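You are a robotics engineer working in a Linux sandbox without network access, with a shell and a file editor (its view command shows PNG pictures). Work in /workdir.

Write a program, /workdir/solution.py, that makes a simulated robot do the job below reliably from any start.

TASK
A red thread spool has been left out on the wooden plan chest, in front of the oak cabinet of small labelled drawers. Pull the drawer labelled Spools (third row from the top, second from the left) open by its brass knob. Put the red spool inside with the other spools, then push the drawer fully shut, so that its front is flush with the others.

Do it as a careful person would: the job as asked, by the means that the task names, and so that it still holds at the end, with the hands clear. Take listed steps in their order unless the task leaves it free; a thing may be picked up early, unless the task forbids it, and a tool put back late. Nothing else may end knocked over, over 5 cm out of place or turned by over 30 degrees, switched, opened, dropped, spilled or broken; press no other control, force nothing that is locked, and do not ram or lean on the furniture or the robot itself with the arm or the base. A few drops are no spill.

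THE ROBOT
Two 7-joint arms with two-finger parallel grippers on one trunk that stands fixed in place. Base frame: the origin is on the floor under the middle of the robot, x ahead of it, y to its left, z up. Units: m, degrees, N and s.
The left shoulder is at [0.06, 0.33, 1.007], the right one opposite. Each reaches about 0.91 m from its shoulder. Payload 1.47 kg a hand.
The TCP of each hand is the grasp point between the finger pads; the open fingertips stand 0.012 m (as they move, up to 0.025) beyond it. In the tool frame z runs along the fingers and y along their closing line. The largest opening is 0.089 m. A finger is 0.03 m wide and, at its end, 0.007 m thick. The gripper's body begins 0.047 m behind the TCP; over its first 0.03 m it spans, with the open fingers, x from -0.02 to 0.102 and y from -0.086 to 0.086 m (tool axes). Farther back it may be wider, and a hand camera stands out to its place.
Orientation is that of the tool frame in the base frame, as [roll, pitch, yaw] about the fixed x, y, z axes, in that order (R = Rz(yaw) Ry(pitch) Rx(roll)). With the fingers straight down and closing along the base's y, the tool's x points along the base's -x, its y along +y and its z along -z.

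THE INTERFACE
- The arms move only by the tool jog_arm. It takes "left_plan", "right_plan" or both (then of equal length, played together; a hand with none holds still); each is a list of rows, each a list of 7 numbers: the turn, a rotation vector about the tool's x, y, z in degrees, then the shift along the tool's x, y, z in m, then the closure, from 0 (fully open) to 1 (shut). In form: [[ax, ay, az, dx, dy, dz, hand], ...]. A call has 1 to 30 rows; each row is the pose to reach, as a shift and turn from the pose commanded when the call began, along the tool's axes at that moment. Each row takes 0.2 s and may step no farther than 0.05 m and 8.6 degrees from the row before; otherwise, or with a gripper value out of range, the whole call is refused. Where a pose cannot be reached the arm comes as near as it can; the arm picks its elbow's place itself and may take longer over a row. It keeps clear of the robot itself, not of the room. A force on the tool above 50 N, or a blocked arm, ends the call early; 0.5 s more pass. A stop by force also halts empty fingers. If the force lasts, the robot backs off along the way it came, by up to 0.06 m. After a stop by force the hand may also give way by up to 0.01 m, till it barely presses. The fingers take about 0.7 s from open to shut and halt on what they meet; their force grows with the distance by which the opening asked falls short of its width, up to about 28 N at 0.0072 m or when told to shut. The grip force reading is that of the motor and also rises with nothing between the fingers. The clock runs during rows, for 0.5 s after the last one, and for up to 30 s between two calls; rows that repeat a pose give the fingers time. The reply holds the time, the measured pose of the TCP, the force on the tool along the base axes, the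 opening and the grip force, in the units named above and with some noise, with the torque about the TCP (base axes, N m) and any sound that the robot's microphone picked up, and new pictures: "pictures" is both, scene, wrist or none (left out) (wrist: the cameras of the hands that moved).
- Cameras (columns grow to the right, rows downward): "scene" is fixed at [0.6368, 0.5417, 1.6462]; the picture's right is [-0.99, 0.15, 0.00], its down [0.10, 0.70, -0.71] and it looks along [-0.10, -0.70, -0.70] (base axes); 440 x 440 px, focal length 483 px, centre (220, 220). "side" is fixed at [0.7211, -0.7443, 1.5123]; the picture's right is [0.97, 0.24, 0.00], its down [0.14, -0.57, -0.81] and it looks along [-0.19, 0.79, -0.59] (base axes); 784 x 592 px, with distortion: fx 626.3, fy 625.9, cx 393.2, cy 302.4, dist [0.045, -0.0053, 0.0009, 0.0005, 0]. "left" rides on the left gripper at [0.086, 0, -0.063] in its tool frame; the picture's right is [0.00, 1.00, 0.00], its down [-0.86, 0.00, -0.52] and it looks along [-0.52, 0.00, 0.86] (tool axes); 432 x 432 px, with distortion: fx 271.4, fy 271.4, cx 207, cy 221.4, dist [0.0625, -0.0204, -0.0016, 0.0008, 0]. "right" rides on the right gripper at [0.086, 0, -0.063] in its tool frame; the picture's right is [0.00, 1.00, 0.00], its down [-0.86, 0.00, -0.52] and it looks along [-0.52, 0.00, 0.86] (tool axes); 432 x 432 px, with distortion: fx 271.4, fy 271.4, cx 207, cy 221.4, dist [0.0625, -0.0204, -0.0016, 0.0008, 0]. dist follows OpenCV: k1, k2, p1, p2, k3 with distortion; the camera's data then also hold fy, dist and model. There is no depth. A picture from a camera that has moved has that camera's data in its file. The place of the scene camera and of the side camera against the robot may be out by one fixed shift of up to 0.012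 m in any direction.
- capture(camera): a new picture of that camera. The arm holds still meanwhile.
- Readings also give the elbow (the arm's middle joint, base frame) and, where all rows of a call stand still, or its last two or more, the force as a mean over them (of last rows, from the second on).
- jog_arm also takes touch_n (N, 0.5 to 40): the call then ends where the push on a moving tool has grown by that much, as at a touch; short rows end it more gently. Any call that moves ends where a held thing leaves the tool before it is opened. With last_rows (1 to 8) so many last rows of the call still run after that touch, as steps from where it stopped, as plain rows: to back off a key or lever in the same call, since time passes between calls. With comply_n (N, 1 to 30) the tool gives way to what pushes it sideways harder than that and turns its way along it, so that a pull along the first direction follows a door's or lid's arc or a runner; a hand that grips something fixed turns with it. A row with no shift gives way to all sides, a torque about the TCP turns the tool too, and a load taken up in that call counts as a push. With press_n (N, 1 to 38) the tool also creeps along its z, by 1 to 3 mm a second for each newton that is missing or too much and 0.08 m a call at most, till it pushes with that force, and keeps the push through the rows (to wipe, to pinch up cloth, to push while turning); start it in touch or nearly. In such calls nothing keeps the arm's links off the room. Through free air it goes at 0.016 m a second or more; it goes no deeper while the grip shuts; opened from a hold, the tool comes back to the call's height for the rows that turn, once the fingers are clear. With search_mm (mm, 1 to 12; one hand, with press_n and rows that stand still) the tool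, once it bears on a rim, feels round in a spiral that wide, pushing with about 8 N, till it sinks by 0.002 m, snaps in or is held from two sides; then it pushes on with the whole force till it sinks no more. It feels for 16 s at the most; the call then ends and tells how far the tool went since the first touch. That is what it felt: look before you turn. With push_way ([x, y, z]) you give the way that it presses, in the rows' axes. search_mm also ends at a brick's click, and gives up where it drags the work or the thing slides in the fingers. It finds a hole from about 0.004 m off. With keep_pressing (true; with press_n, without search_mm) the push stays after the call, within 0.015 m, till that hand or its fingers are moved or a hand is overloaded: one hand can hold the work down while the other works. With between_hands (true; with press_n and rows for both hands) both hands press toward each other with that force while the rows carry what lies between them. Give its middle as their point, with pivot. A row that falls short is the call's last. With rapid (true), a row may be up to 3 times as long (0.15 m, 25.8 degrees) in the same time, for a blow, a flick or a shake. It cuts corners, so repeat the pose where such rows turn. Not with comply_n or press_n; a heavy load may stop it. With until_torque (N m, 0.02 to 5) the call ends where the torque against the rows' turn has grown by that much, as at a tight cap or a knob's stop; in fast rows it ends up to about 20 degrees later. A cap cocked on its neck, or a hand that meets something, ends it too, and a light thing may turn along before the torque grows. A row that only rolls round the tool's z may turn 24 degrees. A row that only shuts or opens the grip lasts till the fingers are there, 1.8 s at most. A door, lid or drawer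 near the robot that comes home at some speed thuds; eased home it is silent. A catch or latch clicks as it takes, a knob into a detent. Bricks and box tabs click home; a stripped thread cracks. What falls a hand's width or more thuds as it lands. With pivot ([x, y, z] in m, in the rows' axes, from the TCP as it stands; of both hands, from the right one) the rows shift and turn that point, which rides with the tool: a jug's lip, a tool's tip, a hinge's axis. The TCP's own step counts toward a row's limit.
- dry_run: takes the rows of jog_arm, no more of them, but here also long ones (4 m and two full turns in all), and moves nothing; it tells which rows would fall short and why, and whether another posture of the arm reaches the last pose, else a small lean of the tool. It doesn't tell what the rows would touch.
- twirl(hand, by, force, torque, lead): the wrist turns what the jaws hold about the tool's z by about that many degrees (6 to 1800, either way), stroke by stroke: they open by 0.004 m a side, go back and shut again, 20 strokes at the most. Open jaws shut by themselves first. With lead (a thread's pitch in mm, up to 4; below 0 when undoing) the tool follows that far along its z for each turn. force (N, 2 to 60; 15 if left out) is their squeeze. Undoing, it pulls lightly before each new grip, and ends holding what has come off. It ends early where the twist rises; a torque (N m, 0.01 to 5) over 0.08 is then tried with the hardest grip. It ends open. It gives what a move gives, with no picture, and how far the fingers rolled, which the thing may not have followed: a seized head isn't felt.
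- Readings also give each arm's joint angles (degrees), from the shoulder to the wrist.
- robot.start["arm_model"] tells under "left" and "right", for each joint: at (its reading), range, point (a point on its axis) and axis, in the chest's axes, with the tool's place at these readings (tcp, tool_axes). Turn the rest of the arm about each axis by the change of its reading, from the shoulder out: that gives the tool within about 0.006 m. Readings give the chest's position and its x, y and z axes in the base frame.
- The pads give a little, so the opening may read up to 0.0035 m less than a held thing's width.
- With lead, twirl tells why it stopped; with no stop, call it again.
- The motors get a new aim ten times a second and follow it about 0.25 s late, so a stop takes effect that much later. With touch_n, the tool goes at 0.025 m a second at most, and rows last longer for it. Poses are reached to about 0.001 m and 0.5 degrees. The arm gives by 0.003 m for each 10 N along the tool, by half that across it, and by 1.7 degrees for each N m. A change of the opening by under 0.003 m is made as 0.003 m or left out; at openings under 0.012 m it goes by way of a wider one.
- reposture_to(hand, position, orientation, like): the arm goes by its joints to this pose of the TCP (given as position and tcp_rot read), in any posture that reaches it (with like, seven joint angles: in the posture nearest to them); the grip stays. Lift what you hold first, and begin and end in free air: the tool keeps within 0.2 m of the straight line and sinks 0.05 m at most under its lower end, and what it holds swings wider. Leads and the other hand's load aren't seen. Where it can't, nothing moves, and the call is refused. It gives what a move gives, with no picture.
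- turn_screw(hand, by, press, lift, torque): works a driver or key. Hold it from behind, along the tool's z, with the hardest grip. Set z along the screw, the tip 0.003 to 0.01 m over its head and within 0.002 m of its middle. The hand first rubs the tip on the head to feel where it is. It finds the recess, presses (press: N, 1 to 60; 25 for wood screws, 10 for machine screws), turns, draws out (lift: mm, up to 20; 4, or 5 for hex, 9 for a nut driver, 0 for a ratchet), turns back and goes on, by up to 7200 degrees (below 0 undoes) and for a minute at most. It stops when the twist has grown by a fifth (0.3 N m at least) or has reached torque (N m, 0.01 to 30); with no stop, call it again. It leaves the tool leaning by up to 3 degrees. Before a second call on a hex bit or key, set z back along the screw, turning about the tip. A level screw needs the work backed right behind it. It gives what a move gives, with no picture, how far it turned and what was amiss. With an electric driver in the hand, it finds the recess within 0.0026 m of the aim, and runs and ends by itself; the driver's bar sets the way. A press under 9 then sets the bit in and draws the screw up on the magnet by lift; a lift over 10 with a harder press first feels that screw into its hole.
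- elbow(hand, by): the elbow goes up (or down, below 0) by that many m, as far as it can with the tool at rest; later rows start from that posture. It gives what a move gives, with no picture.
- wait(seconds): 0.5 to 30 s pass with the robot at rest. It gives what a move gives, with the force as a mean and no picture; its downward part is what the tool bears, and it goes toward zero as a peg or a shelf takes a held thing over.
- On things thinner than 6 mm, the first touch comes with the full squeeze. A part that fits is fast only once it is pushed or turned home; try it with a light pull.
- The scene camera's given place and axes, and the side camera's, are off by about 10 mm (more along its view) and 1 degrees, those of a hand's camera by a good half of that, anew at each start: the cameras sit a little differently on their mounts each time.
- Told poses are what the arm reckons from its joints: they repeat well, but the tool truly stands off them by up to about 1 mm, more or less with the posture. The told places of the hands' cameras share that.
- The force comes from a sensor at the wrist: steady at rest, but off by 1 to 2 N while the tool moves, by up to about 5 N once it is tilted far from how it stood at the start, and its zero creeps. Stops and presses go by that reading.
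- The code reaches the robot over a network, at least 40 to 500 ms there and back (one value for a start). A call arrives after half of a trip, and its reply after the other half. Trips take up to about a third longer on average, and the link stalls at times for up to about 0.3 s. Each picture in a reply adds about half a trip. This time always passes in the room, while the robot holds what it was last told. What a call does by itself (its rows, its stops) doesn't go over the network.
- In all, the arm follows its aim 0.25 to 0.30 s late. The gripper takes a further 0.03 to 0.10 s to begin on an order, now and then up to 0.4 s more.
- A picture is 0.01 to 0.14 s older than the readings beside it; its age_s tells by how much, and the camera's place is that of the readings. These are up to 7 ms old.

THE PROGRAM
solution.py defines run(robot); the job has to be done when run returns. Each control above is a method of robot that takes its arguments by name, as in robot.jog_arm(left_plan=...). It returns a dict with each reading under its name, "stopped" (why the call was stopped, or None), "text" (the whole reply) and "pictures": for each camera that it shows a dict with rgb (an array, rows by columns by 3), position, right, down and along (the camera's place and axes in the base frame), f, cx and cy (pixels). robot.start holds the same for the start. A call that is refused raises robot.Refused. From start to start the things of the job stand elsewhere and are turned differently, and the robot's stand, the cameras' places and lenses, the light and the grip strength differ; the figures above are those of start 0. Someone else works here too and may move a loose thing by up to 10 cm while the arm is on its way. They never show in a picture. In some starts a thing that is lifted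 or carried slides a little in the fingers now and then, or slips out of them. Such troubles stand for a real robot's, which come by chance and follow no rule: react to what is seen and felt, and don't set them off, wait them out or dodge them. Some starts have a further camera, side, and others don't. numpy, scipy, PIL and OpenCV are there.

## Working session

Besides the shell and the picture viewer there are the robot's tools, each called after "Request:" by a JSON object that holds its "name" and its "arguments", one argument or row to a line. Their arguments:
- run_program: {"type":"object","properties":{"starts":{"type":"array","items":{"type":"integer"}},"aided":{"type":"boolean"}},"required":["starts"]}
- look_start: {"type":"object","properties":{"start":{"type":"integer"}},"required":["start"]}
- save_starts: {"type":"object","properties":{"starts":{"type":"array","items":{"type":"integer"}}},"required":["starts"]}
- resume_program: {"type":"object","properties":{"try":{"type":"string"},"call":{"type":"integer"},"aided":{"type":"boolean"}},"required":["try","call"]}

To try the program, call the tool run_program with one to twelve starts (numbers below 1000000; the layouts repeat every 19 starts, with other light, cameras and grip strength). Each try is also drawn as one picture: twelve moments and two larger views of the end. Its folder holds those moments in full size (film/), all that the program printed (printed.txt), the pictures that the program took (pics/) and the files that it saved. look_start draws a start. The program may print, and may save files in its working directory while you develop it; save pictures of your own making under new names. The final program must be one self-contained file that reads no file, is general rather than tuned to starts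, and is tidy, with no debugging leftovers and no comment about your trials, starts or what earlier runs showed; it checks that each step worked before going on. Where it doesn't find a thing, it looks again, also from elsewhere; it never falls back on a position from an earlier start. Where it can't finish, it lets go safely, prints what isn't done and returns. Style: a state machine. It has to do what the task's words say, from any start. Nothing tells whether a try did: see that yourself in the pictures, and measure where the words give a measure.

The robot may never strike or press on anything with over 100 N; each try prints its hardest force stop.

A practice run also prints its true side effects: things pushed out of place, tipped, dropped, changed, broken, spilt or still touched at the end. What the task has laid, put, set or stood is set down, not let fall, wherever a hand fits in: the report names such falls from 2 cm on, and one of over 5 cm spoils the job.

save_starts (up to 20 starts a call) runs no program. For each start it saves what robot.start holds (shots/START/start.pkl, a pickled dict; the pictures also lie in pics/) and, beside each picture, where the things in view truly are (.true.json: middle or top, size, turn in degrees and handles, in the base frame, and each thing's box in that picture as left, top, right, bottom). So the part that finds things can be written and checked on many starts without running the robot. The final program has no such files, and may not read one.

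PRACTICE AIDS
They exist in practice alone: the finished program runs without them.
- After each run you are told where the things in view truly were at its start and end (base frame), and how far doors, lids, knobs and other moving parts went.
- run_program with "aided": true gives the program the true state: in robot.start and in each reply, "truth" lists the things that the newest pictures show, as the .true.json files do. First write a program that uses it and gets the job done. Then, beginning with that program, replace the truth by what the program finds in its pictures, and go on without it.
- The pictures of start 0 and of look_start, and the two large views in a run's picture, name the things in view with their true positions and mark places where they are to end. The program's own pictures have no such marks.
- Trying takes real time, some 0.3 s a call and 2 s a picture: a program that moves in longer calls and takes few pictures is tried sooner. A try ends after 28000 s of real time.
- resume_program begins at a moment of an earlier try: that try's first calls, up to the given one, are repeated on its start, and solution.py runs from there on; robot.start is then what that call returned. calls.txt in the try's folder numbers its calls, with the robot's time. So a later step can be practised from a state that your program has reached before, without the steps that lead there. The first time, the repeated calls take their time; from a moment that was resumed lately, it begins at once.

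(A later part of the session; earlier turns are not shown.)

```bash
cd /workdir; wc -l solution.py; sed -n 1,520p solution.py
```

```text
1057 solution.py
"""Put the red spool into the drawer labelled Spools and push the drawer shut.

The hand cameras find the cabinet by its grid of labels, which also calibrates their mounts.
From then on all places are in the cabinet's frame: its origin is the middle of the Spools label
with the drawer shut, x goes into the cabinet, y to the left and z up. Units: m, degrees, N.
"""
import itertools
import math
from collections import Counter, namedtuple

import cv2
import numpy as np
from scipy.optimize import least_squares
from scipy.spatial.transform import Rotation

INWARD, LEFTWARD, UP = np.eye(3)

# The cabinet, the drawer and the top of the plan chest.
COLUMNS, ROWS = 6, 4
SPOOLS_COLUMN, SPOOLS_ROW = 1, 2                # from the left and from the top, counted from 0
PITCH = np.array([0.155, 0.115])
LABEL_WIDTH = 0.0656
FACE = 0.0025
KNOB_TIP, KNOB_HEIGHT, KNOB_RADIUS = -0.026, -0.0415, 0.0105
PANEL = ([FACE, -0.07, -0.077], [FACE + 0.013, 0.07, 0.026])
INNER_HALF_WIDTH, WALL, FLOOR = 0.0615, 0.0055, -0.068
FULL_OPENING, FLUSH = 0.206, 0.001
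TABLE = -0.203
TABLE_ZONE = ([-0.30, -0.78], [FACE, 0.26])
HANDOVER_SPOT = np.array([-0.15, -0.21])
LIFT_SPOTS = [np.array(spot) for spot in itertools.product((-0.11, -0.13, -0.15, -0.18), (-0.17, -0.19, -0.21, -0.24))]
CARRY_HEIGHT, DROP_HEIGHT = 0.015, 0.05
TRAVEL_HEIGHT = 0.10

# The spools.
SPOOL_RADIUS, THREAD_RADIUS, SPOOL_LENGTH, FLANGE = 0.014, 0.012, 0.036, 0.003

# The robot.
FULL_GAP, PAD_HALF_WIDTH = 0.0888, 0.016
APPROACH_PLAY, RELEASE_PLAY = 0.03, 0.006
WRIST_BACK, WRIST_OFFSET, WRIST_REACH = 0.247, 0.076, 0.638
POSTURES = {'survey': [46, -38, -7, 131, -44, 52, -124],
            'down': [5, -20, 0, 125, 0, 50, 0],
            'forward': [10, -5, 0, 140, 0, -25, 0],
            'level': [43, 12, 0, 143, 51, -64, -20]}
FORWARD_LEAN = 45                               # beyond this lean the wrist bends the other way
FAST, STEADY, SLOW, CREEP = 0.035, 0.012, 0.005, 0.001          # m a row

Spool = namedtuple('Spool', 'centre axis')
Pose = namedtuple('Pose', 'position axes')
Grasp = namedtuple('Grasp', 'spool azimuth lean width')
Plan = namedtuple('Plan', 'hand grasp route drop')


class Trouble(Exception):
    """A step did not work out."""


# ---------------------------------------------------------------------------------- geometry

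def unit(vector):
    return vector / np.linalg.norm(vector)


def heading(azimuth):
    return np.array([math.cos(math.radians(azimuth)), math.sin(math.radians(azimuth)), 0.0])


def azimuth_of(vector):
    return math.degrees(math.atan2(vector[1], vector[0]))


def wrap(angle, period=360.0):
    return (angle + period / 2) % period - period / 2


def tool_axes(lean, azimuth, camera_on_top=True):
    """Fingers lean from straight down toward the azimuth and close along a level line."""
    along = math.sin(math.radians(lean)) * heading(azimuth) - math.cos(math.radians(lean)) * UP
    closing = heading(azimuth + (-90 if camera_on_top else 90))
    return np.column_stack([np.cross(closing, along), closing, along])


def lean_of(pose):
    return math.degrees(math.acos(np.clip(-pose.axes[2, 2], -1, 1)))


def resting_height(axis):
    """Height of the middle of a spool with this axis over what it stands or lies on."""
    return SPOOL_LENGTH / 2 if axis[2] else SPOOL_RADIUS


def box_distance(points, low, high):
    excess = np.maximum(np.asarray(low) - points, points - np.asarray(high))
    return np.linalg.norm(np.maximum(excess, 0), axis=-1) + np.minimum(excess.max(-1), 0)


def circle(centre, axis, radius, count=32):
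    first = unit(np.cross(axis, INWARD if abs(axis[2]) > 0.7 else UP))
    angles = np.linspace(0, 2 * math.pi, count, endpoint=False)[:, None]
    return centre + radius * (np.cos(angles) * first + np.sin(angles) * np.cross(axis, first))


class Frame:
    """The frame that the program works in: the base frame until the cabinet is found."""

    def __init__(self):
        self.set(np.zeros(3), 0.0)

    def set(self, origin, yaw):
        self.origin, self.yaw = np.array(origin, float), yaw
        self.axes = Rotation.from_euler('z', yaw).as_matrix()

    def from_base(self, position, axes):
        return Pose(self.axes.T @ (position - self.origin), self.axes.T @ axes)

    def to_base(self, position, axes):
        return Pose(self.origin + self.axes @ position, self.axes @ axes)


# ------------------------------------------------------------------------------------ seeing

class View:
    """A picture of a hand's camera; mount is that camera's shift and turn off its told place."""

    def __init__(self, picture, mount, frame):
        self.rgb, self.mount, self.frame = picture['rgb'], mount, frame
        self.told = Pose(np.array(picture['position'], float),
                         np.array([picture['right'], picture['down'], picture['along']], float).T)
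        self.focal = np.array([picture['f'], picture.get('fy', picture['f'])], float)
        self.middle = np.array([picture['cx'], picture['cy']], float)
        self.distortion = np.array(picture.get('dist', np.zeros(5)), float)
        self.logs = np.log(cv2.GaussianBlur(self.rgb.astype(np.float32), (0, 0), 0.7) + 3)

    @property
    def pose(self):
        position, axes = self.told
        turn = Rotation.from_rotvec(self.mount[3:]).as_matrix()
        return self.frame.from_base(position + axes @ self.mount[:3], axes @ turn)

    def rays(self, pixels):
        matrix = np.array([[self.focal[0], 0, self.middle[0]], [0, self.focal[1], self.middle[1]], [0, 0, 1]])
        flat = cv2.undistortPoints(np.asarray(pixels, float).reshape(-1, 1, 2), matrix, self.distortion)[:, 0]
        return np.column_stack([flat, np.ones(len(flat))]) @ self.pose.axes.T

    def project(self, points):
        position, axes = self.pose
        local = (points - position) @ axes
        x, y = np.moveaxis(np.clip(local[..., :2] / np.maximum(local[..., 2:], 1e-6), -1.2, 1.2), -1, 0)
        k1, k2, p1, p2, k3 = self.distortion
        r2 = x * x + y * y
        gain = 1 + r2 * (k1 + r2 * (k2 + r2 * k3))
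        bent = [x * gain + 2 * p1 * x * y + p2 * (r2 + 2 * x * x), y * gain + 2 * p2 * x * y + p1 * (r2 + 2 * y * y)]
        return np.stack(bent, -1) * self.focal + self.middle

    def sample(self, points):
        """Log colours at a two-dimensional array of points; NaN outside the picture."""
        pixels = self.project(points).astype(np.float32)
        return cv2.remap(self.logs, pixels, None, cv2.INTER_LINEAR, borderValue=(math.nan,) * 3)


def find_labels(view):
    """Pale oblongs on an upright face: for each, the ray to its middle (camera axes) and its angular width."""
    paleness = np.exp(view.logs[..., 2] - view.logs[..., 0])
    corner = np.array(paleness.shape[::-1]) - 3
    groups = []
    for level in np.arange(0.40, 0.92, 0.03):
        contours, _ = cv2.findContours((paleness > level).astype(np.uint8), cv2.RETR_LIST, cv2.CHAIN_APPROX_NONE)
        for contour in contours:
            if not 25 < len(contour) < 700 or cv2.contourArea(contour, oriented=True) > -60:
                continue
            if contour.min() < 2 or (contour > corner).any():
                continue
            rays = view.rays(contour)
            if rays[:, 0].min() < 0.2:
                continue
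            flat = (rays[:, 1:] / rays[:, :1]).astype(np.float32)
            moments, size = cv2.moments(flat), np.ptp(flat, axis=0)
            if moments['m00'] <= 0.8 * np.prod(cv2.minAreaRect(flat)[1]) or not 1.7 < size[0] / size[1] < 3.6:
                continue
            middle = np.array([moments['m10'], moments['m01']]) / moments['m00']
            group = next((g for g in groups if np.abs(g[0][:2] - middle).max() < 0.3 * size[1]), None)
            if group is None:
                groups.append([np.append(middle, size[0])])
            else:
                group.append(np.append(middle, size[0]))
    labels = []
    for group in groups:
        if len(group) >= 3:
            y, z, width = np.median(group, axis=0)
            ray = view.pose.axes.T @ [1, y, z]
            labels.append((ray / ray[2], width))
    return labels


class Cabinet:
    """Fits the cabinet's frame and the cameras' mounts to the labels in all pictures given."""

    def __init__(self, frame, mounts):
        self.frame, self.mounts = frame, mounts
        self.pitch = PITCH.copy()
        self.sightings = []

    def add(self, view):
        self.sightings.append((view, find_labels(view)))

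    def on_grid(self, view, labels, tolerance):
        """The labels that lie on the grid, as (ray, (column, row)) counted from the frame's origin."""
        position, axes = view.pose
        matches = []
        for ray, width in labels:
            way = axes @ ray
            spot = (position - way * position[0] / way[0])[1:]
            cell = np.round(spot / self.pitch)
            if (np.abs(spot - cell * self.pitch).max() < tolerance
                    and 0.75 < -width * position[0] / LABEL_WIDTH < 1.25):
                matches.append((ray, cell))
        return matches

    def guess(self):
        """Lay the frame on whichever label, at whichever distance and turn, puts most labels on the grid."""
        view, labels = max(self.sightings, key=lambda sighting: len(sighting[1]))
        self.frame.set(np.zeros(3), 0.0)
        position, axes = view.pose
        anchors = [axes @ ray / (axes @ ray)[0] * LABEL_WIDTH / width for ray, width in labels[:8]]
        best = (0, np.zeros(3), 0.0)
        for anchor, scale, yaw in itertools.product(anchors, np.arange(0.85, 1.1, 0.025), range(-24, 25, 3)):
            self.frame.set(position + scale * anchor, math.radians(yaw))
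            score = sum(len(self.on_grid(view, labels, tolerance)) for tolerance in (0.005, 0.015))
            if score > best[0]:
                best = (score, self.frame.origin, self.frame.yaw)
        self.frame.set(*best[1:])

    def refine(self):
        """Adjust frame, pitch and mounts together; gives the grid cells that were seen."""
        for tolerance in (0.035, 0.008):
            matched = [(view, self.on_grid(view, labels, tolerance)) for view, labels in self.sightings]
            matched = [(view, *map(np.array, zip(*matches))) for view, matches in matched if matches]
            if sum(len(rays) for _, rays, _ in matched) < 8:
                return np.zeros((0, 2))

            def errors(values):
                self.frame.set(values[:3], values[3])
                self.pitch = values[4:6].copy()
                self.mounts[:] = values[6:].reshape(self.mounts.shape)
                parts = [0.3 * (self.mounts / np.repeat([0.005, 0.01], 3)).ravel(), 0.3 * (self.pitch - PITCH) / 0.001]
                for view, rays, cells in matched:
                    position, axes = view.pose
                    local = (np.insert(cells * self.pitch, 0, 0, axis=1) - position) @ axes
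                    parts.append(((local[:, :2] / local[:, 2:] - rays[:, :2]) * view.focal).ravel())
                return np.concatenate(parts)

            first = np.concatenate([self.frame.origin, [self.frame.yaw], self.pitch, self.mounts.ravel()])
            errors(least_squares(errors, first, loss='soft_l1', f_scale=0.5, x_scale=0.01).x)
        return np.vstack([cells for _, _, cells in matched])

    def locate(self):
        """True once the whole grid is seen, so that the Spools drawer can be counted off."""
        self.guess()
        cells = self.refine()
        if not len(cells) or tuple(np.ptp(cells, axis=0) + 1) != (COLUMNS, ROWS):
            self.frame.set(np.zeros(3), 0.0)
            self.mounts[:] = 0
            return False
        shift = (cells.max(axis=0) - [SPOOLS_COLUMN, SPOOLS_ROW]) * self.pitch
        self.frame.set(self.frame.origin + self.frame.axes @ [0, *shift], self.frame.yaw)
        return True


def measure_opening(view):
    """How far the Spools label stands out of the cabinet, or None if it is not in the picture."""
    position, axes = view.pose
    for ray, width in find_labels(view):
        way = axes @ ray
        spot = position - way * position[2] / way[2]
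        if (abs(spot[1]) < 0.008 and -FULL_OPENING - 0.03 < spot[0] < 0.01
                and 0.85 < width * (spot[0] - position[0]) / LABEL_WIDTH < 1.15):
            return -spot[0]
    return None


def plane_grid(origin, across, down, low, high, step):
    first, second = np.meshgrid(*(np.arange(a, b + step / 2, step) for a, b in zip(low, high)))
    return origin + first[..., None] * across + second[..., None] * down


def peaks(scores, spacing, least):
    """Indices of the local maxima, the highest first."""
    scores = np.nan_to_num(scores).astype(np.float32)
    spots = np.argwhere((scores >= cv2.dilate(scores, np.ones((spacing, spacing), np.uint8))) & (scores > least))
    return sorted(map(tuple, spots), key=lambda spot: -scores[spot])


def spool_colours(view, points, opening):
    """How much redder (thread) and how much yellower (flanges) than the table top each point looks."""
    eye = view.pose.position

    def at_height(height):
        return eye + (points - eye) * (height - eye[2]) / np.minimum(points[..., 2:] - eye[2], -1e-6)

    logs = view.sample(points)
    bare = (box_distance(at_height(TABLE)[..., :2], *TABLE_ZONE) < 0) & np.isfinite(logs[..., 0])
    for height in np.linspace(PANEL[0][2], min(PANEL[1][2], eye[2]), 6):
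        bare &= box_distance(at_height(height)[..., :2], [FACE - opening, PANEL[0][1]], [1, PANEL[1][1]]) > 0
    if bare.sum() < 100:
        return np.zeros(points.shape[:2] + (2,), np.float32)
    tint = logs[..., 1:] - logs[..., :1]
    lit = bare & (logs[..., 0] > np.percentile(logs[bare][:, 0], 80) - 0.6)
    green, blue = np.moveaxis(tint - np.median(tint[lit], axis=0), -1, 0)
    colours = np.stack([0.3 * blue - green, green - blue], -1)
    return np.where(bare[..., None], colours, 0).astype(np.float32)


def match_spool(view, spot, opening):
    """Fit a standing or lying spool near a spot of the table; gives the likeness and the spool."""
    eye, step, half, margin = view.pose.position, 0.0006, 54, 36
    sight = unit(spot - eye)
    across = unit(np.cross(sight, view.pose.axes[:, 1]))
    plane = np.column_stack([across, np.cross(sight, across)])
    extent = np.full(2, (half + margin) * step)
    colours = spool_colours(view, plane_grid(spot, *plane.T, -extent, extent, step), opening)
    patch = np.clip(colours / 0.16, 0, 1)
    blur = 0.9 * np.linalg.norm(spot - eye) / view.focal[0] / step

    def on_plane(points):
        ways = points - eye
        return (eye + ways * ((spot - eye) @ sight) / (ways @ sight)[..., None] - spot) @ plane / step

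    def likeness(axis):
        centre = np.append(spot[:2], TABLE + resting_height(axis))
        toward = axis if axis @ sight < 0 else -axis
        end = SPOOL_LENGTH / 2
        template = np.zeros((2 * half + 1, 2 * half + 1, 2), np.float32)
        for limits, radius, colour in (((-end, FLANGE - end), SPOOL_RADIUS, (0.3, 0.6)),
                                       ((FLANGE - end, end - FLANGE), THREAD_RADIUS, (1, 0)),
                                       ((end - FLANGE, end), SPOOL_RADIUS, (0, 1))):
            rims = on_plane(np.vstack([circle(centre + toward * limit, axis, radius) for limit in limits]))
            cv2.fillConvexPoly(template, cv2.convexHull(np.int32((rims + half) * 16)), colour, shift=4)
        scores = cv2.matchTemplate(patch, cv2.GaussianBlur(template, (0, 0), blur), cv2.TM_CCOEFF_NORMED)
        _, score, _, best = cv2.minMaxLoc(scores)
        way = spot + plane @ (on_plane(centre) + best - margin) * step - eye
        return score, Spool(eye + way * (centre[2] - eye[2]) / way[2], axis)

    if patch.max() < 0.4:
        return 0.0, None
    lying = max((likeness(heading(angle)) for angle in range(0, 180, 15)), key=lambda fit: fit[0])
    finer = [likeness(heading(azimuth_of(lying[1].axis) + turn)) for turn in (-6, -3, 3, 6)]
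    return max([likeness(UP), lying] + finer, key=lambda fit: fit[0])


def find_spool(view, opening, expected=None):
    """The red spool on the table top, or None."""
    step = 0.002
    points = plane_grid(UP * (TABLE + SPOOL_RADIUS), INWARD, LEFTWARD, *TABLE_ZONE, step)
    colours = spool_colours(view, points, opening)
    redness = cv2.GaussianBlur(colours[..., 0], (0, 0), 0.004 / step)
    not_wood = cv2.GaussianBlur(np.float32(colours.sum(axis=2) < -0.18), (0, 0), 0.012 / step)
    spots = [points[index] for index in peaks(redness, 15, 0.04) if not_wood[index] < 0.35][:6]
    if expected is not None:
        spots.append(expected.centre)
    score, spool = max((match_spool(view, spot, opening) for spot in spots), key=lambda fit: fit[0], default=(0, None))
    if spool is not None:
        score, spool = match_spool(view, spool.centre, opening)
    find_spool.score = score
    return spool if score > 0.68 else None


def drawer_grid(opening, height, margin, step):
    """Points of a level plane in the open part of the drawer, a margin off its walls."""
    side = INNER_HALF_WIDTH - margin
    return plane_grid(UP * height, INWARD, LEFTWARD, [PANEL[1][0] + margin - opening, -side], [FACE - margin, side], step)


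def find_tops(view, opening):
    """Middles of the spools that stand in the drawer: bright discs with a sharp rim all round."""
    points = drawer_grid(opening, FLOOR + SPOOL_LENGTH, SPOOL_RADIUS - 0.004, 0.001)
    contrast = []
    for spoke in circle(np.zeros(3), UP, 1.0, 24):
        inside, outside = (view.sample(points + spoke * (SPOOL_RADIUS + off))[..., 0] for off in (-0.0016, 0.0016))
        contrast.append(np.nan_to_num(inside - outside))
    contrast = np.array(contrast)
    all_round = np.percentile(contrast, 25, axis=0)
    sharpness = cv2.GaussianBlur(np.tanh(contrast / 0.5).mean(axis=0), (0, 0), 1.0)
    find_tops.all = [(round(float(sharpness[i]), 2), round(float(all_round[i]), 2)) for i in peaks(sharpness, 25, 0.03)][6:11]
    return [points[index] for index in peaks(sharpness, 25, 0.38) if all_round[index] > 0.08]


def red_gain(before, after, opening):
    """How much redder the inside of the drawer has become, at the most, between two pictures from one place."""
    points = drawer_grid(opening, FLOOR + SPOOL_LENGTH, 0.004, 0.001)
    change = np.nan_to_num((after.sample(points) - before.sample(points)) @ np.float32([0.7, -1, 0.3]))
    return cv2.GaussianBlur(change - np.median(change), (0, 0), 4).max()


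# ---------------------------------------------------------------------------------- planning

def box_edges(low, high, spacing):
    lines = [np.linspace(a, b, max(2, int((b - a) / spacing) + 2)) for a, b in zip(low, high)]
    grid = np.stack(np.meshgrid(*lines), -1).reshape(-1, 3)
    return grid[(np.isclose(grid, low) | np.isclose(grid, high)).sum(axis=1) >= 2]


def tip_length(gap):
    return 0.025 - 0.013 * (gap / FULL_GAP) ** 2


def hand_outline(gap):
    """Points on the edges of the gripper and its camera, in the tool frame."""
    half, tip = gap / 2, tip_length(gap)
    knuckle = [(half + 0.014, tip - 0.044), (min(half + 0.051, 0.086), -0.045), (0.053, -0.07)]
    finger = np.vstack([box_edges([-PAD_HALF_WIDTH, half, tip - 0.045], [PAD_HALF_WIDTH, half + 0.007, tip], 0.008),
                        box_edges([-0.008, half, tip - 0.045], [0.008, half + 0.012, tip - 0.01], 0.008),
                        *(np.linspace([x, *a], [x, *b], 10) for x in (-0.007, 0.007) for a, b in zip(knuckle, knuckle[1:]))])
    return np.vstack([finger, finger * [1, -1, 1],
                      box_edges([-0.022, -0.053, -0.1], [0.028, 0.053, -0.047], 0.015),
                      box_edges([-0.04, -0.05, -0.29], [0.04, 0.05, -0.1], 0.03),
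                      box_edges([-0.058, -0.017, -0.125], [-0.035, 0.017, -0.083], 0.015),
                      box_edges([0.068, -0.017, -0.102], [0.106, 0.017, -0.06], 0.012)])


def clearance(points, opening, tops=()):
    """The least distance of the points from the cabinet, its knobs, the open drawer and the spools in it."""
    out = INWARD * opening
    mirrored = np.column_stack([points[:, 0], np.abs(points[:, 1]), points[:, 2]])
    from_knob = points - UP * KNOB_HEIGHT
    from_any_knob = np.column_stack([points[:, 0], wrap(from_knob[:, 1:], PITCH)])
    knob = ([KNOB_TIP, -KNOB_RADIUS, -KNOB_RADIUS], [FACE, KNOB_RADIUS, KNOB_RADIUS])
    distances = [FACE - points[:, 0], box_distance(from_any_knob, *knob), box_distance(from_knob + out, *knob),
                 box_distance(points + out, *PANEL),
                 box_distance(mirrored + out, [FACE, INNER_HALF_WIDTH, PANEL[0][2]], [1, INNER_HALF_WIDTH + WALL, 0]),
                 box_distance(mirrored + out, [FACE, -1, PANEL[0][2]], [1, INNER_HALF_WIDTH, FLOOR - 0.004])]
    for top in tops:
        beside = np.column_stack([np.linalg.norm(points[:, :2] - top[:2], axis=1), points[:, 2]])
        distances.append(box_distance(beside, [-1, -1], [SPOOL_RADIUS, top[2]]))
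    return min(distance.min() for distance in distances)


def placed(outline, pose):
    return pose.position + outline @ pose.axes.T


def along_path(poses, spacing=0.02):
    """The poses of a path, with more of them in between."""
    for first, second in zip(poses, poses[1:]):
        turn = Rotation.from_matrix(first.axes.T @ second.axes).as_rotvec()
        count = max(np.linalg.norm(second.position - first.position), 0.1 * np.linalg.norm(turn)) / spacing
        for share in np.linspace(0, 1, int(count) + 2):
            yield Pose(first.position + share * (second.position - first.position),
                       first.axes @ Rotation.from_rotvec(share * turn).as_matrix())


def shifted(pose, by):
    return Pose(pose.position + by, pose.axes)


def grasp_pose(grasp):
    """The fingertips go past the spool's middle, as far as their lower corner stays above the ground."""
    axes = tool_axes(grasp.lean, grasp.azimuth)
    corner = PAD_HALF_WIDTH * math.sin(math.radians(grasp.lean))
    height = max(0.016, corner + 0.005) if grasp.spool.axis[2] else corner + 0.0035
    tips = grasp.spool.centre + (height - resting_height(grasp.spool.axis)) * UP + 0.004 * heading(grasp.azimuth)
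    return Pose(tips - tip_length(grasp.width) * axes[:, 2], axes)


def carried(grasp, spot, azimuth, level):
    """The same grasp with the spool resting on another spot and the hand turned to another azimuth."""
    turn = Rotation.from_euler('z', azimuth - grasp.azimuth, degrees=True)
    axis = UP if grasp.spool.axis[2] else turn.apply(grasp.spool.axis)
    return grasp._replace(spool=Spool(np.append(spot[:2], level + resting_height(axis)), axis), azimuth=azimuth)


def loaded_outline(grasp, play):
    """The hand's outline with the fingers this much wider than the spool, and the spool in them."""
    position, axes = grasp_pose(grasp)
    centre, axis = grasp.spool
    rims = np.vstack([circle(centre + end * axis * SPOOL_LENGTH / 2, axis, SPOOL_RADIUS) for end in (-1, 0, 1)])
    rims = rims[rims[:, 2] > rims[:, 2].min() + 0.004] if play else rims
    return np.vstack([hand_outline(grasp.width + play), (rims - position) @ axes])


def way_in(pose):
    """The poses that lead down to this one: at travel height, near, and right over it."""
    forward = np.cross(UP, pose.axes[:, 1])
    near = pose.position - 0.10 * pose.axes[:, 2] - 0.06 * forward
    high = np.append((near - 0.05 * forward)[:2], max(TRAVEL_HEIGHT, near[2]))
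    steep = lean_of(pose) < FORWARD_LEAN
    return [Pose(high, pose.axes if steep else tool_axes(80, azimuth_of(forward))),
            Pose(near, pose.axes), shifted(pose, -0.045 * pose.axes[:, 2])]


def path_room(hand, path, outline, opening):
    """The least room that the hand has along a path; below zero if it does not reach."""
    steps = list(along_path(path))
    if not all(map(hand.reaches, steps)):
        return -1.0
    return clearance(np.vstack([placed(outline, step) for step in steps]), opening)


def table_room(hand, grasp, opening):
    pose = grasp_pose(grasp)
    outline = hand_outline(grasp.width + APPROACH_PLAY)
    if placed(outline, pose)[:, 2].min() < TABLE + 0.002:
        return -1.0
    return path_room(hand, way_in(pose) + [pose], outline, opening)


def table_grasps(hand, spool, opening, leans):
    """The grasps that this hand can make, the easiest first."""
    radial = hand.azimuth_to(spool.centre)
    if spool.axis[2]:
        ways = [(radial + turn, 2 * SPOOL_RADIUS) for turn in range(-40, 41, 10)]
    else:
        ways = [(radial + wrap(azimuth_of(spool.axis) + 90 * quarter - radial),
                 SPOOL_LENGTH if quarter % 2 else 2 * SPOOL_RADIUS) for quarter in range(4)]
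    rated = []
    for (azimuth, width), (rank, lean) in itertools.product(ways, enumerate(leans)):
        turn = abs(azimuth - radial)
        if turn <= hand.free_turn(lean):
            grasp = Grasp(spool, azimuth, lean, width)
            room = table_room(hand, grasp, opening)
```

```bash
cd /workdir; sed -n 520,1200p solution.py
```

```text
            room = table_room(hand, grasp, opening)
            if room > 0.004:
                rated.append((turn / 20 + rank / 2 + max(0, 0.015 - room) / 0.002, grasp))
    return [grasp for _, grasp in sorted(rated, key=lambda entry: entry[0])]


def low_route(hand, grasp, goal, opening):
    """Poses that carry the spool just above the table from one grasp to another, or None."""
    start, last = grasp_pose(grasp), shifted(grasp_pose(goal), CARRY_HEIGHT * UP)
    outline = loaded_outline(grasp, 0)
    lead = []
    if grasp.spool.centre[0] > KNOB_TIP - 2 * SPOOL_RADIUS:      # draw it out from under the knobs first
        start = shifted(start, -0.04 * heading(grasp.azimuth))
        lead = [shifted(start, 0.003 * UP)]
    first = shifted(start, CARRY_HEIGHT * UP)
    backed = shifted(first, min(0, last.position[0] - first.position[0]) * INWARD)
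    needed = np.clip(clearance(placed(outline, first), opening) - 0.001, 0.003, 0.012)
    for route in ([first, last], [first, backed, last]):
        if path_room(hand, route, outline, opening) > needed:
            return lead + route
    return None


def plan_handover(hand, taker, grasp, opening):
    """Set the spool down where, and turned as, the hand that reaches into the drawer can take it; or None."""
    radial = hand.azimuth_to(HANDOVER_SPOT)
    turns = sorted(range(-120, 121, 5), key=abs)
    for azimuth in (radial + turn for turn in turns if abs(turn) <= hand.free_turn(grasp.lean)):
        drop = carried(grasp, HANDOVER_SPOT, azimuth, TABLE)
        askew = wrap(azimuth_of(drop.spool.axis) - taker.azimuth_to(HANDOVER_SPOT), 180)
        if ((drop.spool.axis[2] or abs(askew) < 20) and abs(azimuth - grasp.azimuth) < 170
                and table_room(hand, drop, opening) > 0.008):
            route = low_route(hand, grasp, drop, opening)
            if route:
                return Plan(hand, grasp, route, drop)
    return None


def find_gap(hand, grasp, opening, tops):
    """The same grasp at the roomiest free spot among the other spools, or None."""
    others = np.array(tops)[:, :2]
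    spots = plane_grid(np.zeros(3), INWARD, LEFTWARD, others.min(axis=0) - 0.004, others.max(axis=0) + 0.004, 0.002)
    spots = spots.reshape(-1, 3)
    spots = spots[np.linalg.norm(spots[:, None, :2] - others, axis=2).min(axis=1) > 2 * SPOOL_RADIUS + 0.005]
    outline = loaded_outline(grasp, RELEASE_PLAY)
    best, most = None, 0.001
    for azimuth, spot in itertools.product(range(-90, -49, 5), spots):
        drop = carried(grasp, spot, azimuth, FLOOR)
        pose = grasp_pose(drop)
        if hand.reaches(shifted(pose, DROP_HEIGHT * UP)):
            points = placed(outline, pose)
            room = clearance(points[points[:, 2] < 0.1], opening, tops)
            if room > most:
                best, most = drop, room
    note('gap', best, most)
    return best


def plan_put_in(hand, grasp, drop, opening):
    """Low to beside the drawer, straight up, over its wall and into the gap; or None."""
    here, gap = grasp.spool.centre[:2], drop.spool.centre[:2]
    level = 0.018

    def effort(spot):
        return np.linalg.norm(spot - gap) + 0.1 * np.linalg.norm(spot - here) + 0.5 * max(0, gap[0] - spot[0])

    for spot in sorted(LIFT_SPOTS + [here], key=effort):
        azimuth = hand.azimuth_to(spot)
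        for turn in (0, 15, grasp.azimuth - azimuth):
            beside = carried(grasp, spot, azimuth + turn, TABLE)
            high = [shifted(grasp_pose(beside), CARRY_HEIGHT * UP),
                    grasp_pose(carried(grasp, spot, beside.azimuth, level)),
                    grasp_pose(carried(grasp, gap, drop.azimuth + 20, level))]
            if path_room(hand, high, loaded_outline(grasp, 0), opening) > 0.012:
                route = low_route(hand, grasp, beside, opening)
                if route:
                    return Plan(hand, grasp, route + high[1:] + [shifted(grasp_pose(drop), DROP_HEIGHT * UP)], drop)
    return None


# ------------------------------------------------------------------------------------ moving

class Hand:
    """One arm with its gripper and camera."""

    def __init__(self, robot, name, frame, mount):
        self.robot, self.name, self.frame, self.mount = robot, name, frame, mount
        self.reading = robot.start
        self.side = 1 if name == 'left' else -1
        self.closure = 0.0
        self.posture = None
        shoulder = robot.start['arm_model'][name]['point'][1]
        self.shoulder = robot.start['chest position'] + np.array(robot.start['chest axes']).T @ shoulder

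    @property
    def pose(self):
        axes = Rotation.from_euler('xyz', self.reading[self.name + '_tcp_rot'], degrees=True).as_matrix()
        return self.frame.from_base(np.array(self.reading[self.name + '_position']), axes)

    @property
    def gap(self):
        return self.reading[self.name + '_finger_gap']

    def from_shoulder(self, point):
        return point - self.frame.axes.T @ (self.shoulder - self.frame.origin)

    def azimuth_to(self, point):
        return azimuth_of(self.from_shoulder(np.append(point[:2], 0)))

    def reaches(self, pose):
        along = pose.axes[:, 2]
        wrist = self.from_shoulder(pose.position - WRIST_BACK * along)
        beside = np.linalg.norm(wrist - (wrist @ along) * along)
        return math.hypot(wrist @ along, beside - WRIST_OFFSET) < WRIST_REACH

    @staticmethod
    def free_turn(lean):
        """How far the hand may turn out of the arm's plane: least at the lean where the wrist is straight."""
        return float(np.interp(lean, [10, 20, 30, 35, 45, 55], [120, 60, 40, 30, 0, 30]))

    def look(self):
        return View(self.robot.capture(camera=self.name)['pictures'][self.name], self.mount, self.frame)

    def jog(self, pose, step=FAST, touch=None, rest=1):
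        """Go straight to a pose; False if the arm was stopped on the way."""
        for _ in range(10):
            position, axes = self.pose
            shift = axes.T @ (pose.position - position)
            turn = Rotation.from_matrix(axes.T @ pose.axes).as_rotvec(degrees=True)
            count = max(1, math.ceil(np.linalg.norm(shift) / step), math.ceil(np.linalg.norm(turn) / 5))
            shares = [min(row / count, 1) for row in range(1, min(count + rest, 30) + 1)]
            rows = [[*map(float, share * turn), *map(float, share * shift), self.closure] for share in shares]
            guard = {'touch_n': touch} if touch else {}
            self.reading = self.robot.jog_arm(**{self.name + '_plan': rows}, **guard)
            self.log('jog')
            if self.reading['stopped']:
                return False
            if shares[-1] == 1:
                return True
        return False

    def move(self, pose, step=FAST, touch=None, settle=0.004):
        """Go to a pose through free air, once more if it is missed by more than settle, and make sure of being there."""
        for _ in range(2):
            if not self.jog(pose, step, touch):
                raise Trouble(f'the {self.name} hand was stopped: {self.reading["stopped"]}')
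            miss = np.linalg.norm(self.pose.position - pose.position)
            if miss < settle:
                return
        if miss > 0.006:
            raise Trouble(f'the {self.name} hand does not reach its aim')

    def grip(self, gap):
        closure = float(np.clip(1 - gap / FULL_GAP, 0, 1))
        if closure != self.closure:
            self.reading = self.robot.jog_arm(**{self.name + '_plan': [[0.0] * 6 + [closure]] * 3})
            self.closure = closure
            self.log('grip')

    def travel(self, pose, posture):
        """Go to a pose high above the table; by the joints if the arm has to change its posture or has wound itself up."""
        joints = self.reading[self.name + '_joint angles']
        if posture != self.posture or max(abs(joints[2]), abs(joints[4])) > 80:
            position, axes = self.frame.to_base(*pose)
            self.reading = self.robot.reposture_to(
                hand=self.name, position=position.tolist(), like=POSTURES[posture],
                orientation=Rotation.from_matrix(axes).as_euler('xyz', degrees=True).tolist())
            self.log('rep')
            if self.reading['stopped']:
                raise Trouble(f'the {self.name} arm was stopped: {self.reading["stopped"]}')
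            self.posture = posture
        self.move(pose)

    def withdraw(self):
        """Back along the fingers and up to travel height."""
        if self.posture not in (None, 'survey') and self.pose.position[2] < TRAVEL_HEIGHT - 0.02:
            high, near, over = way_in(self.pose)
            self.jog(over, STEADY)
            self.jog(near)
            self.move(high)

    def park(self):
        rest = self.frame.from_base(self.shoulder + [0.34, 0.05 * self.side, 0.11], tool_axes(25, 0))
        if np.linalg.norm(self.pose.position - rest.position) > 0.02:
            self.withdraw()
            self.travel(rest, 'down')

    def log(self, tag):
        r, n = self.reading, self.name
        LOG.append(f"{r['time_s']:.1f} {tag} {n} {np.round(self.pose.position, 4)} {r[n + '_tcp_rot']} F{r[n + '_wrist_force']} g{self.gap} "
                   f"q{np.round(r[n + '_joint angles']).astype(int)} ez{r[n + '_elbow'][2]:.2f} {(r['stopped'] or '')[:150]} {'SHORT' if 'reach' in r['text'] else ''}")


LOG = []


def note(*words):
    LOG.append('# ' + ' '.join(map(str, words)))


# ------------------------------------------------------------------------------------ the job

class Job:
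    """The state machine: each state is a method that returns the next state."""

    MOST_VISITS = {'survey': 2, 'calibrate': 2, 'open_drawer': 10, 'inspect_drawer': 5, 'search_table': 30,
                   'choose_grasp': 40, 'check_drawer': 20, 'shut_drawer': 12}

    def __init__(self, robot):
        self.robot = robot
        frame, mounts = Frame(), np.zeros((2, 6))
        self.left, self.right = (Hand(robot, name, frame, mount) for name, mount in zip(('left', 'right'), mounts))
        self.cabinet = Cabinet(frame, mounts)
        self.visits = Counter()
        self.opening = 0.0
        self.shut_reading = 0.0
        self.drawer_views, self.tops = [], []
        self.spool, self.hand = None, self.right
        self.plan, self.trail = None, []
        self.vain_searches = 0
        self.spool_inside = self.making_room = False

    def run(self):
        state = self.survey
        while state:
            name = state.__name__
            self.visits[name] += 1
            note(name)
            if self.visits[name] > self.MOST_VISITS.get(name, math.inf):
                state = self.give_up(state)
                continue
            try:
                state = state()
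            except (Trouble, self.robot.Refused) as trouble:
                print(f'{name}: {trouble}'[:130])
                note(trouble)
                state = self.recover(state)
        if not self.spool_inside:
            print('Not done: the red spool was not seen to be in the Spools drawer.')
        if self.opening >= FLUSH:
            print('Not done: the Spools drawer is not fully shut.')
        if self.spool_inside and self.opening < FLUSH:
            print('Done: the red spool is in the Spools drawer, and the drawer is shut.')

    def give_up(self, state):
        """Leave the drawer shut, if that can be done."""
        self.making_room = False
        return self.shut_drawer if self.opening >= FLUSH and state != self.shut_drawer else None

    def recover(self, state):
        """Let go safely, get clear, and choose where to go on."""
        try:
            if self.holding():
                self.put_back()
            for hand in (self.left, self.right):
                if hand.closure == 1 and hand.gap > 0.005:
                    hand.grip(hand.gap + RELEASE_PLAY)
                hand.withdraw()
        except (Trouble, self.robot.Refused) as trouble:
            print(f'while getting clear: {trouble}')
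        if state == self.carry:
            self.spool = Spool(self.hand.pose.position, UP)
        was_high = any(pose.position[2] > FLOOR for pose in self.trail)
        self.plan, self.trail = None, []
        if state in (self.choose_grasp, self.pick_up, self.carry):
            return self.check_drawer if was_high else self.search_table
        return state

    # The cabinet and its drawer.

    def survey(self):
        hands = (self.right, self.left)
        for hand in hands:
            self.cabinet.add(View(self.robot.start['pictures'][hand.name], hand.mount, hand.frame))
        for ahead, inward, lean in ((0.36, 0.10, 47), (0.28, 0.02, 50), (0.32, 0.18, 40), (0.30, -0.10, 55)):
            for hand in hands:
                position = hand.shoulder + [ahead, -inward * hand.side, 0.19]
                hand.posture = None
                hand.travel(hand.frame.from_base(position, tool_axes(lean, 0, camera_on_top=False)), 'survey')
                self.cabinet.add(hand.look())
            if self.cabinet.locate():
                return self.calibrate
        raise Trouble('the grid of labels was not seen whole')

    def calibrate(self):
        """With the camera turned over and nearer to the labels, its mount and the cabinet come out exactly."""
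        self.right.park()
        self.left.travel(self.facing_drawer(FULL_OPENING), 'level')
        self.cabinet.add(self.left.look())
        self.left.move(self.facing_drawer(0.0))
        view = self.left.look()
        self.cabinet.add(view)
        self.cabinet.refine()
        self.shut_reading = measure_opening(view) or 0.0
        f = self.cabinet.frame
        note('cab', f.origin.round(4), round(math.degrees(f.yaw), 2), self.cabinet.pitch.round(4), 'shut', round(self.shut_reading, 4))
        note(self.cabinet.mounts.round(4).tolist(), [len(l) for _, l in self.cabinet.sightings])
        return self.open_drawer

    @staticmethod
    def facing_drawer(opening):
        return Pose(np.array([-opening - 0.15, 0, TRAVEL_HEIGHT * min(1, 0.1 + opening / 0.15)]), tool_axes(80, 0))

    @staticmethod
    def at_knob(opening, short_by):
        return Pose(np.array([KNOB_TIP - opening - short_by, 0, KNOB_HEIGHT + 0.003]), tool_axes(80, 0))

    def face_drawer(self):
        """Bring the left hand in front of the drawer and measure how far that is open."""
        hand = self.left
        self.right.park()
        if hand.posture != 'level':
            hand.withdraw()
            hand.travel(Pose(np.array([-0.32, 0, 0.15]), tool_axes(30, -15)), 'down')
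            hand.travel(self.facing_drawer(FULL_OPENING), 'level')
        hand.grip(FULL_GAP)
        for stand_off in (0.0, 0.03, 0.07):
            hand.move(shifted(self.facing_drawer(self.opening), stand_off * (0.5 * UP - INWARD)))
            seen = measure_opening(hand.look())
            if seen is not None:
                self.opening = seen - self.shut_reading
                note('opening', self.opening)
                return
        raise Trouble('the Spools label is not to be seen')

    def open_drawer(self):
        hand = self.left
        self.face_drawer()
        if self.opening > FULL_OPENING - 0.004:
            return self.inspect_drawer
        hand.grip(0.045)
        hand.move(self.at_knob(self.opening, 0.045), settle=0.0015)
        hand.move(self.at_knob(self.opening, 0.005), SLOW, touch=8)
        hand.grip(0.0)
        if abs(hand.gap - 2 * KNOB_RADIUS) > 0.004:
            raise Trouble('the fingers missed the knob')
        start = hand.pose
        hand.jog(self.at_knob(FULL_OPENING, 0.005), SLOW, touch=40)
        self.opening += start.position[0] - hand.pose.position[0]
        hand.grip(0.045)
        hand.move(self.at_knob(self.opening, 0.06), STEADY)
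        return self.open_drawer

    def look_into_drawer(self):
        """Yields pictures of the open drawer from one place after another."""
        hand = self.left
        self.use(hand)
        if hand.posture != 'down':
            hand.travel(Pose(np.array([-0.30, 0, 0.155]), tool_axes(30, -20)), 'down')
        hand.grip(FULL_GAP)
        for x, y, azimuth in ((-0.17, 0.0, -20), (-0.16, -0.03, -25), (-0.14, 0.01, -45)):
            hand.move(Pose(np.array([x, y, TRAVEL_HEIGHT - 0.015]), tool_axes(35, azimuth)))
            yield hand.look()

    def inspect_drawer(self):
        """Note where the other spools stand; two pictures have to agree on how many there are."""
        self.drawer_views, counts = [], []
        for view in self.look_into_drawer():
            self.tops = find_tops(view, self.opening)
            note('tops', len(self.tops), find_tops.all)
            self.drawer_views.append(view)
            if self.tops and len(self.tops) in counts:
                return self.search_table
            counts.append(len(self.tops))
        raise Trouble('the spools in the drawer were not made out')

    def check_drawer(self):
        """The red spool is inside if there is one more top, or new red where it lies on its side."""
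        for before, view in zip(self.drawer_views, self.look_into_drawer()):
            note('tops', len(find_tops(view, self.opening)), find_tops.all, 'red', red_gain(before, view, self.opening))
            if len(find_tops(view, self.opening)) > len(self.tops) or red_gain(before, view, self.opening) > 0.15:
                self.spool_inside = True
                return self.shut_drawer
        return self.search_table

    def shut_drawer(self):
        hand = self.left
        self.face_drawer()
        if self.opening < FLUSH:
            hand.move(self.facing_drawer(0.1))
            return self.search_table if self.making_room else None
        hand.grip(0.0)
        hand.move(self.at_knob(self.opening, 0.05), settle=0.002)
        push = 14 if self.opening > 0.012 else 30
        if self.opening > 0.012:
            hand.jog(self.at_knob(0.010, tip_length(0)), SLOW, touch=40)
        hand.jog(self.at_knob(-0.015, tip_length(0)), CREEP, touch=push)
        self.opening = max(FLUSH, KNOB_TIP - tip_length(0) - hand.pose.position[0])
        hand.move(self.at_knob(self.opening, 0.07), STEADY)
        return self.shut_drawer

    # The spool.

    def use(self, hand):
        """Get the other hand out of the way, and this one up to travel height."""
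        (self.right if hand is self.left else self.left).park()
        hand.withdraw()
        self.hand = hand

    def search_table(self):
        spots = [(self.right, np.array([-0.13, y])) for y in (-0.3, -0.15, -0.55)]
        spots += [(self.left, np.array([-0.15, y])) for y in (-0.2, 0.12)]
        if self.spool is not None:
            spots.insert(0, (self.hand, self.spool.centre[:2]))
        for hand, spot in spots:
            self.use(hand)
            hand.grip(FULL_GAP)
            azimuth = hand.azimuth_to(spot)
            back = min(0.23, np.linalg.norm(hand.from_shoulder(np.append(spot, 0))[:2]) - 0.4)
            hand.travel(Pose(np.append(spot, TRAVEL_HEIGHT) - back * heading(azimuth), tool_axes(37, azimuth)), 'down')
            self.spool = find_spool(hand.look(), self.opening)
            note('seen', self.spool, find_spool.score)
            if self.spool is not None:
                self.vain_searches = 0
                return self.choose_grasp
        print('The red spool is not to be seen on the table.')
        self.vain_searches += 1
        if self.vain_searches >= 2:
            return self.give_up(self.search_table)
        return self.check_drawer if self.opening >= FLUSH else self.search_table

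    def plans(self):
        """Only the left hand reaches into the drawer; a spool that it cannot take well is first moved over to it."""
        if not self.making_room:
            drops = {}
            for grasp in table_grasps(self.left, self.spool, self.opening, (30, 25)):
                kind = (grasp.lean, grasp.width)
                if kind not in drops:
                    drops[kind] = find_gap(self.left, grasp, self.opening, self.tops)
                if drops[kind] is not None:
                    yield plan_put_in(self.left, grasp, drops[kind], self.opening)
        for hand in (self.right, self.left):
            for grasp in table_grasps(hand, self.spool, self.opening, (25, 30, 20, 35, 10, 0, 55, 62)):
                yield plan_handover(hand, self.left, grasp, self.opening)

    def choose_grasp(self):
        self.plan = next(filter(None, self.plans()), None)
        if self.plan is not None:
            self.use(self.plan.hand)
            return self.pick_up
        print('No hand can take the spool where it is.')
        if self.making_room:
            return self.give_up(self.choose_grasp)
        self.making_room = True
        return self.shut_drawer

    def pick_up(self):
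        """Look at the spool twice more on the way down, since it may have been moved."""
        hand, grasp = self.hand, self.plan.grasp
        note(grasp, table_room(hand, grasp, self.opening))
        hand.travel(way_in(grasp_pose(grasp))[0], 'down' if grasp.lean < FORWARD_LEAN else 'forward')
        hand.grip(grasp.width + APPROACH_PLAY)
        planned = grasp.spool
        for stage in (1, 2):
            hand.move(way_in(grasp_pose(grasp))[stage], settle=0.003)
            seen = find_spool(hand.look(), self.opening, grasp.spool)
            note('seen', seen, find_spool.score)
            if seen is None:
                return self.search_table
            self.spool = seen
            if np.linalg.norm(seen.centre - planned.centre) > 0.005 or abs(seen.axis @ planned.axis) < 0.97:
                return self.choose_grasp
            grasp = grasp._replace(spool=planned._replace(centre=seen.centre))
        self.trail = [grasp_pose(grasp)]
        hand.move(self.trail[0], SLOW, touch=5, settle=0.0015)
        hand.grip(0.0)
        if not self.holding():
            raise Trouble('the fingers did not get the spool')
        print(hand.name[0], 'took', self.cabinet.frame.to_base(self.spool.centre, UP)[0][:2].round(3), 'up' if seen.axis[2] else 'LYING', 'az', round(grasp.azimuth), 'lean', grasp.lean)
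        return self.carry

    def holding(self):
        return self.plan is not None and self.hand.closure == 1 and -0.006 < self.hand.gap - self.plan.grasp.width < 0.004

    def check_hold(self):
        if not self.holding():
            raise Trouble('the spool has slipped out of the fingers')

    def carry(self):
        hand, _, route, drop = self.plan
        for pose in route:
            if np.linalg.norm(pose.position - hand.pose.position) > 0.003 or pose is route[-1]:
                self.trail.append(pose)
                hand.move(pose, STEADY, settle=0.0012 if pose is route[-1] else 0.004)
                self.check_hold()
                hand.look()
        rest = grasp_pose(drop)
        above = self.lower(rest)
        note('above', above)
        self.check_hold()
        if above > 0.017:
            raise Trouble('something is in the way under the spool')
        hand.grip(drop.width + RELEASE_PLAY)
        if drop.spool.centre[2] > FLOOR:
            hand.move(route[-1], SLOW, touch=6)
            hand.move(route[-2], STEADY)
            hand.move(shifted(route[-2], 0.04 * UP - 0.04 * INWARD))
            self.plan, self.trail = None, []
            return self.check_drawer
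        hand.grip(drop.width + APPROACH_PLAY)
        self.plan, self.trail, self.spool = None, [], drop.spool
        self.use(self.left)
        if self.making_room:
            self.making_room = False
            return self.open_drawer
        return self.search_table

    def lower(self, rest):
        """Go down until the spool bears on something; gives how far above the resting pose that is."""
        hand = self.hand
        if hand.pose.position[2] > rest.position[2] + 0.02:
            hand.jog(shifted(rest, 0.015 * UP), 3 * CREEP, touch=3.5)
        for touch in (2.5, 3.5, 4.5):
            before = hand.pose.position[2]
            hand.jog(shifted(rest, -0.005 * UP), CREEP, touch=touch)
            above = hand.pose.position[2] - rest.position[2]
            if above < 0.002 or before - hand.pose.position[2] < 0.002 or not self.holding():
                break
        return above

    def put_back(self):
        """Take the spool back the way it came, as far as the table, and set it down there."""
        hand, table_pose = self.hand, self.trail[0]
        for pose in reversed(self.trail[1:-1]):
            hand.jog(pose, STEADY)
            if pose.position[2] < FLOOR:
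                break
        position, axes = hand.pose
        self.lower(Pose(np.append(position[:2], table_pose.position[2]), axes))
        hand.grip(self.plan.grasp.width + RELEASE_PLAY)


def run(robot):
    np.set_printoptions(precision=4, suppress=True, linewidth=200, legacy='1.25')
    try:
        Job(robot).run()
    finally:
        open('log.txt', 'w').write('\n'.join(LOG))
```

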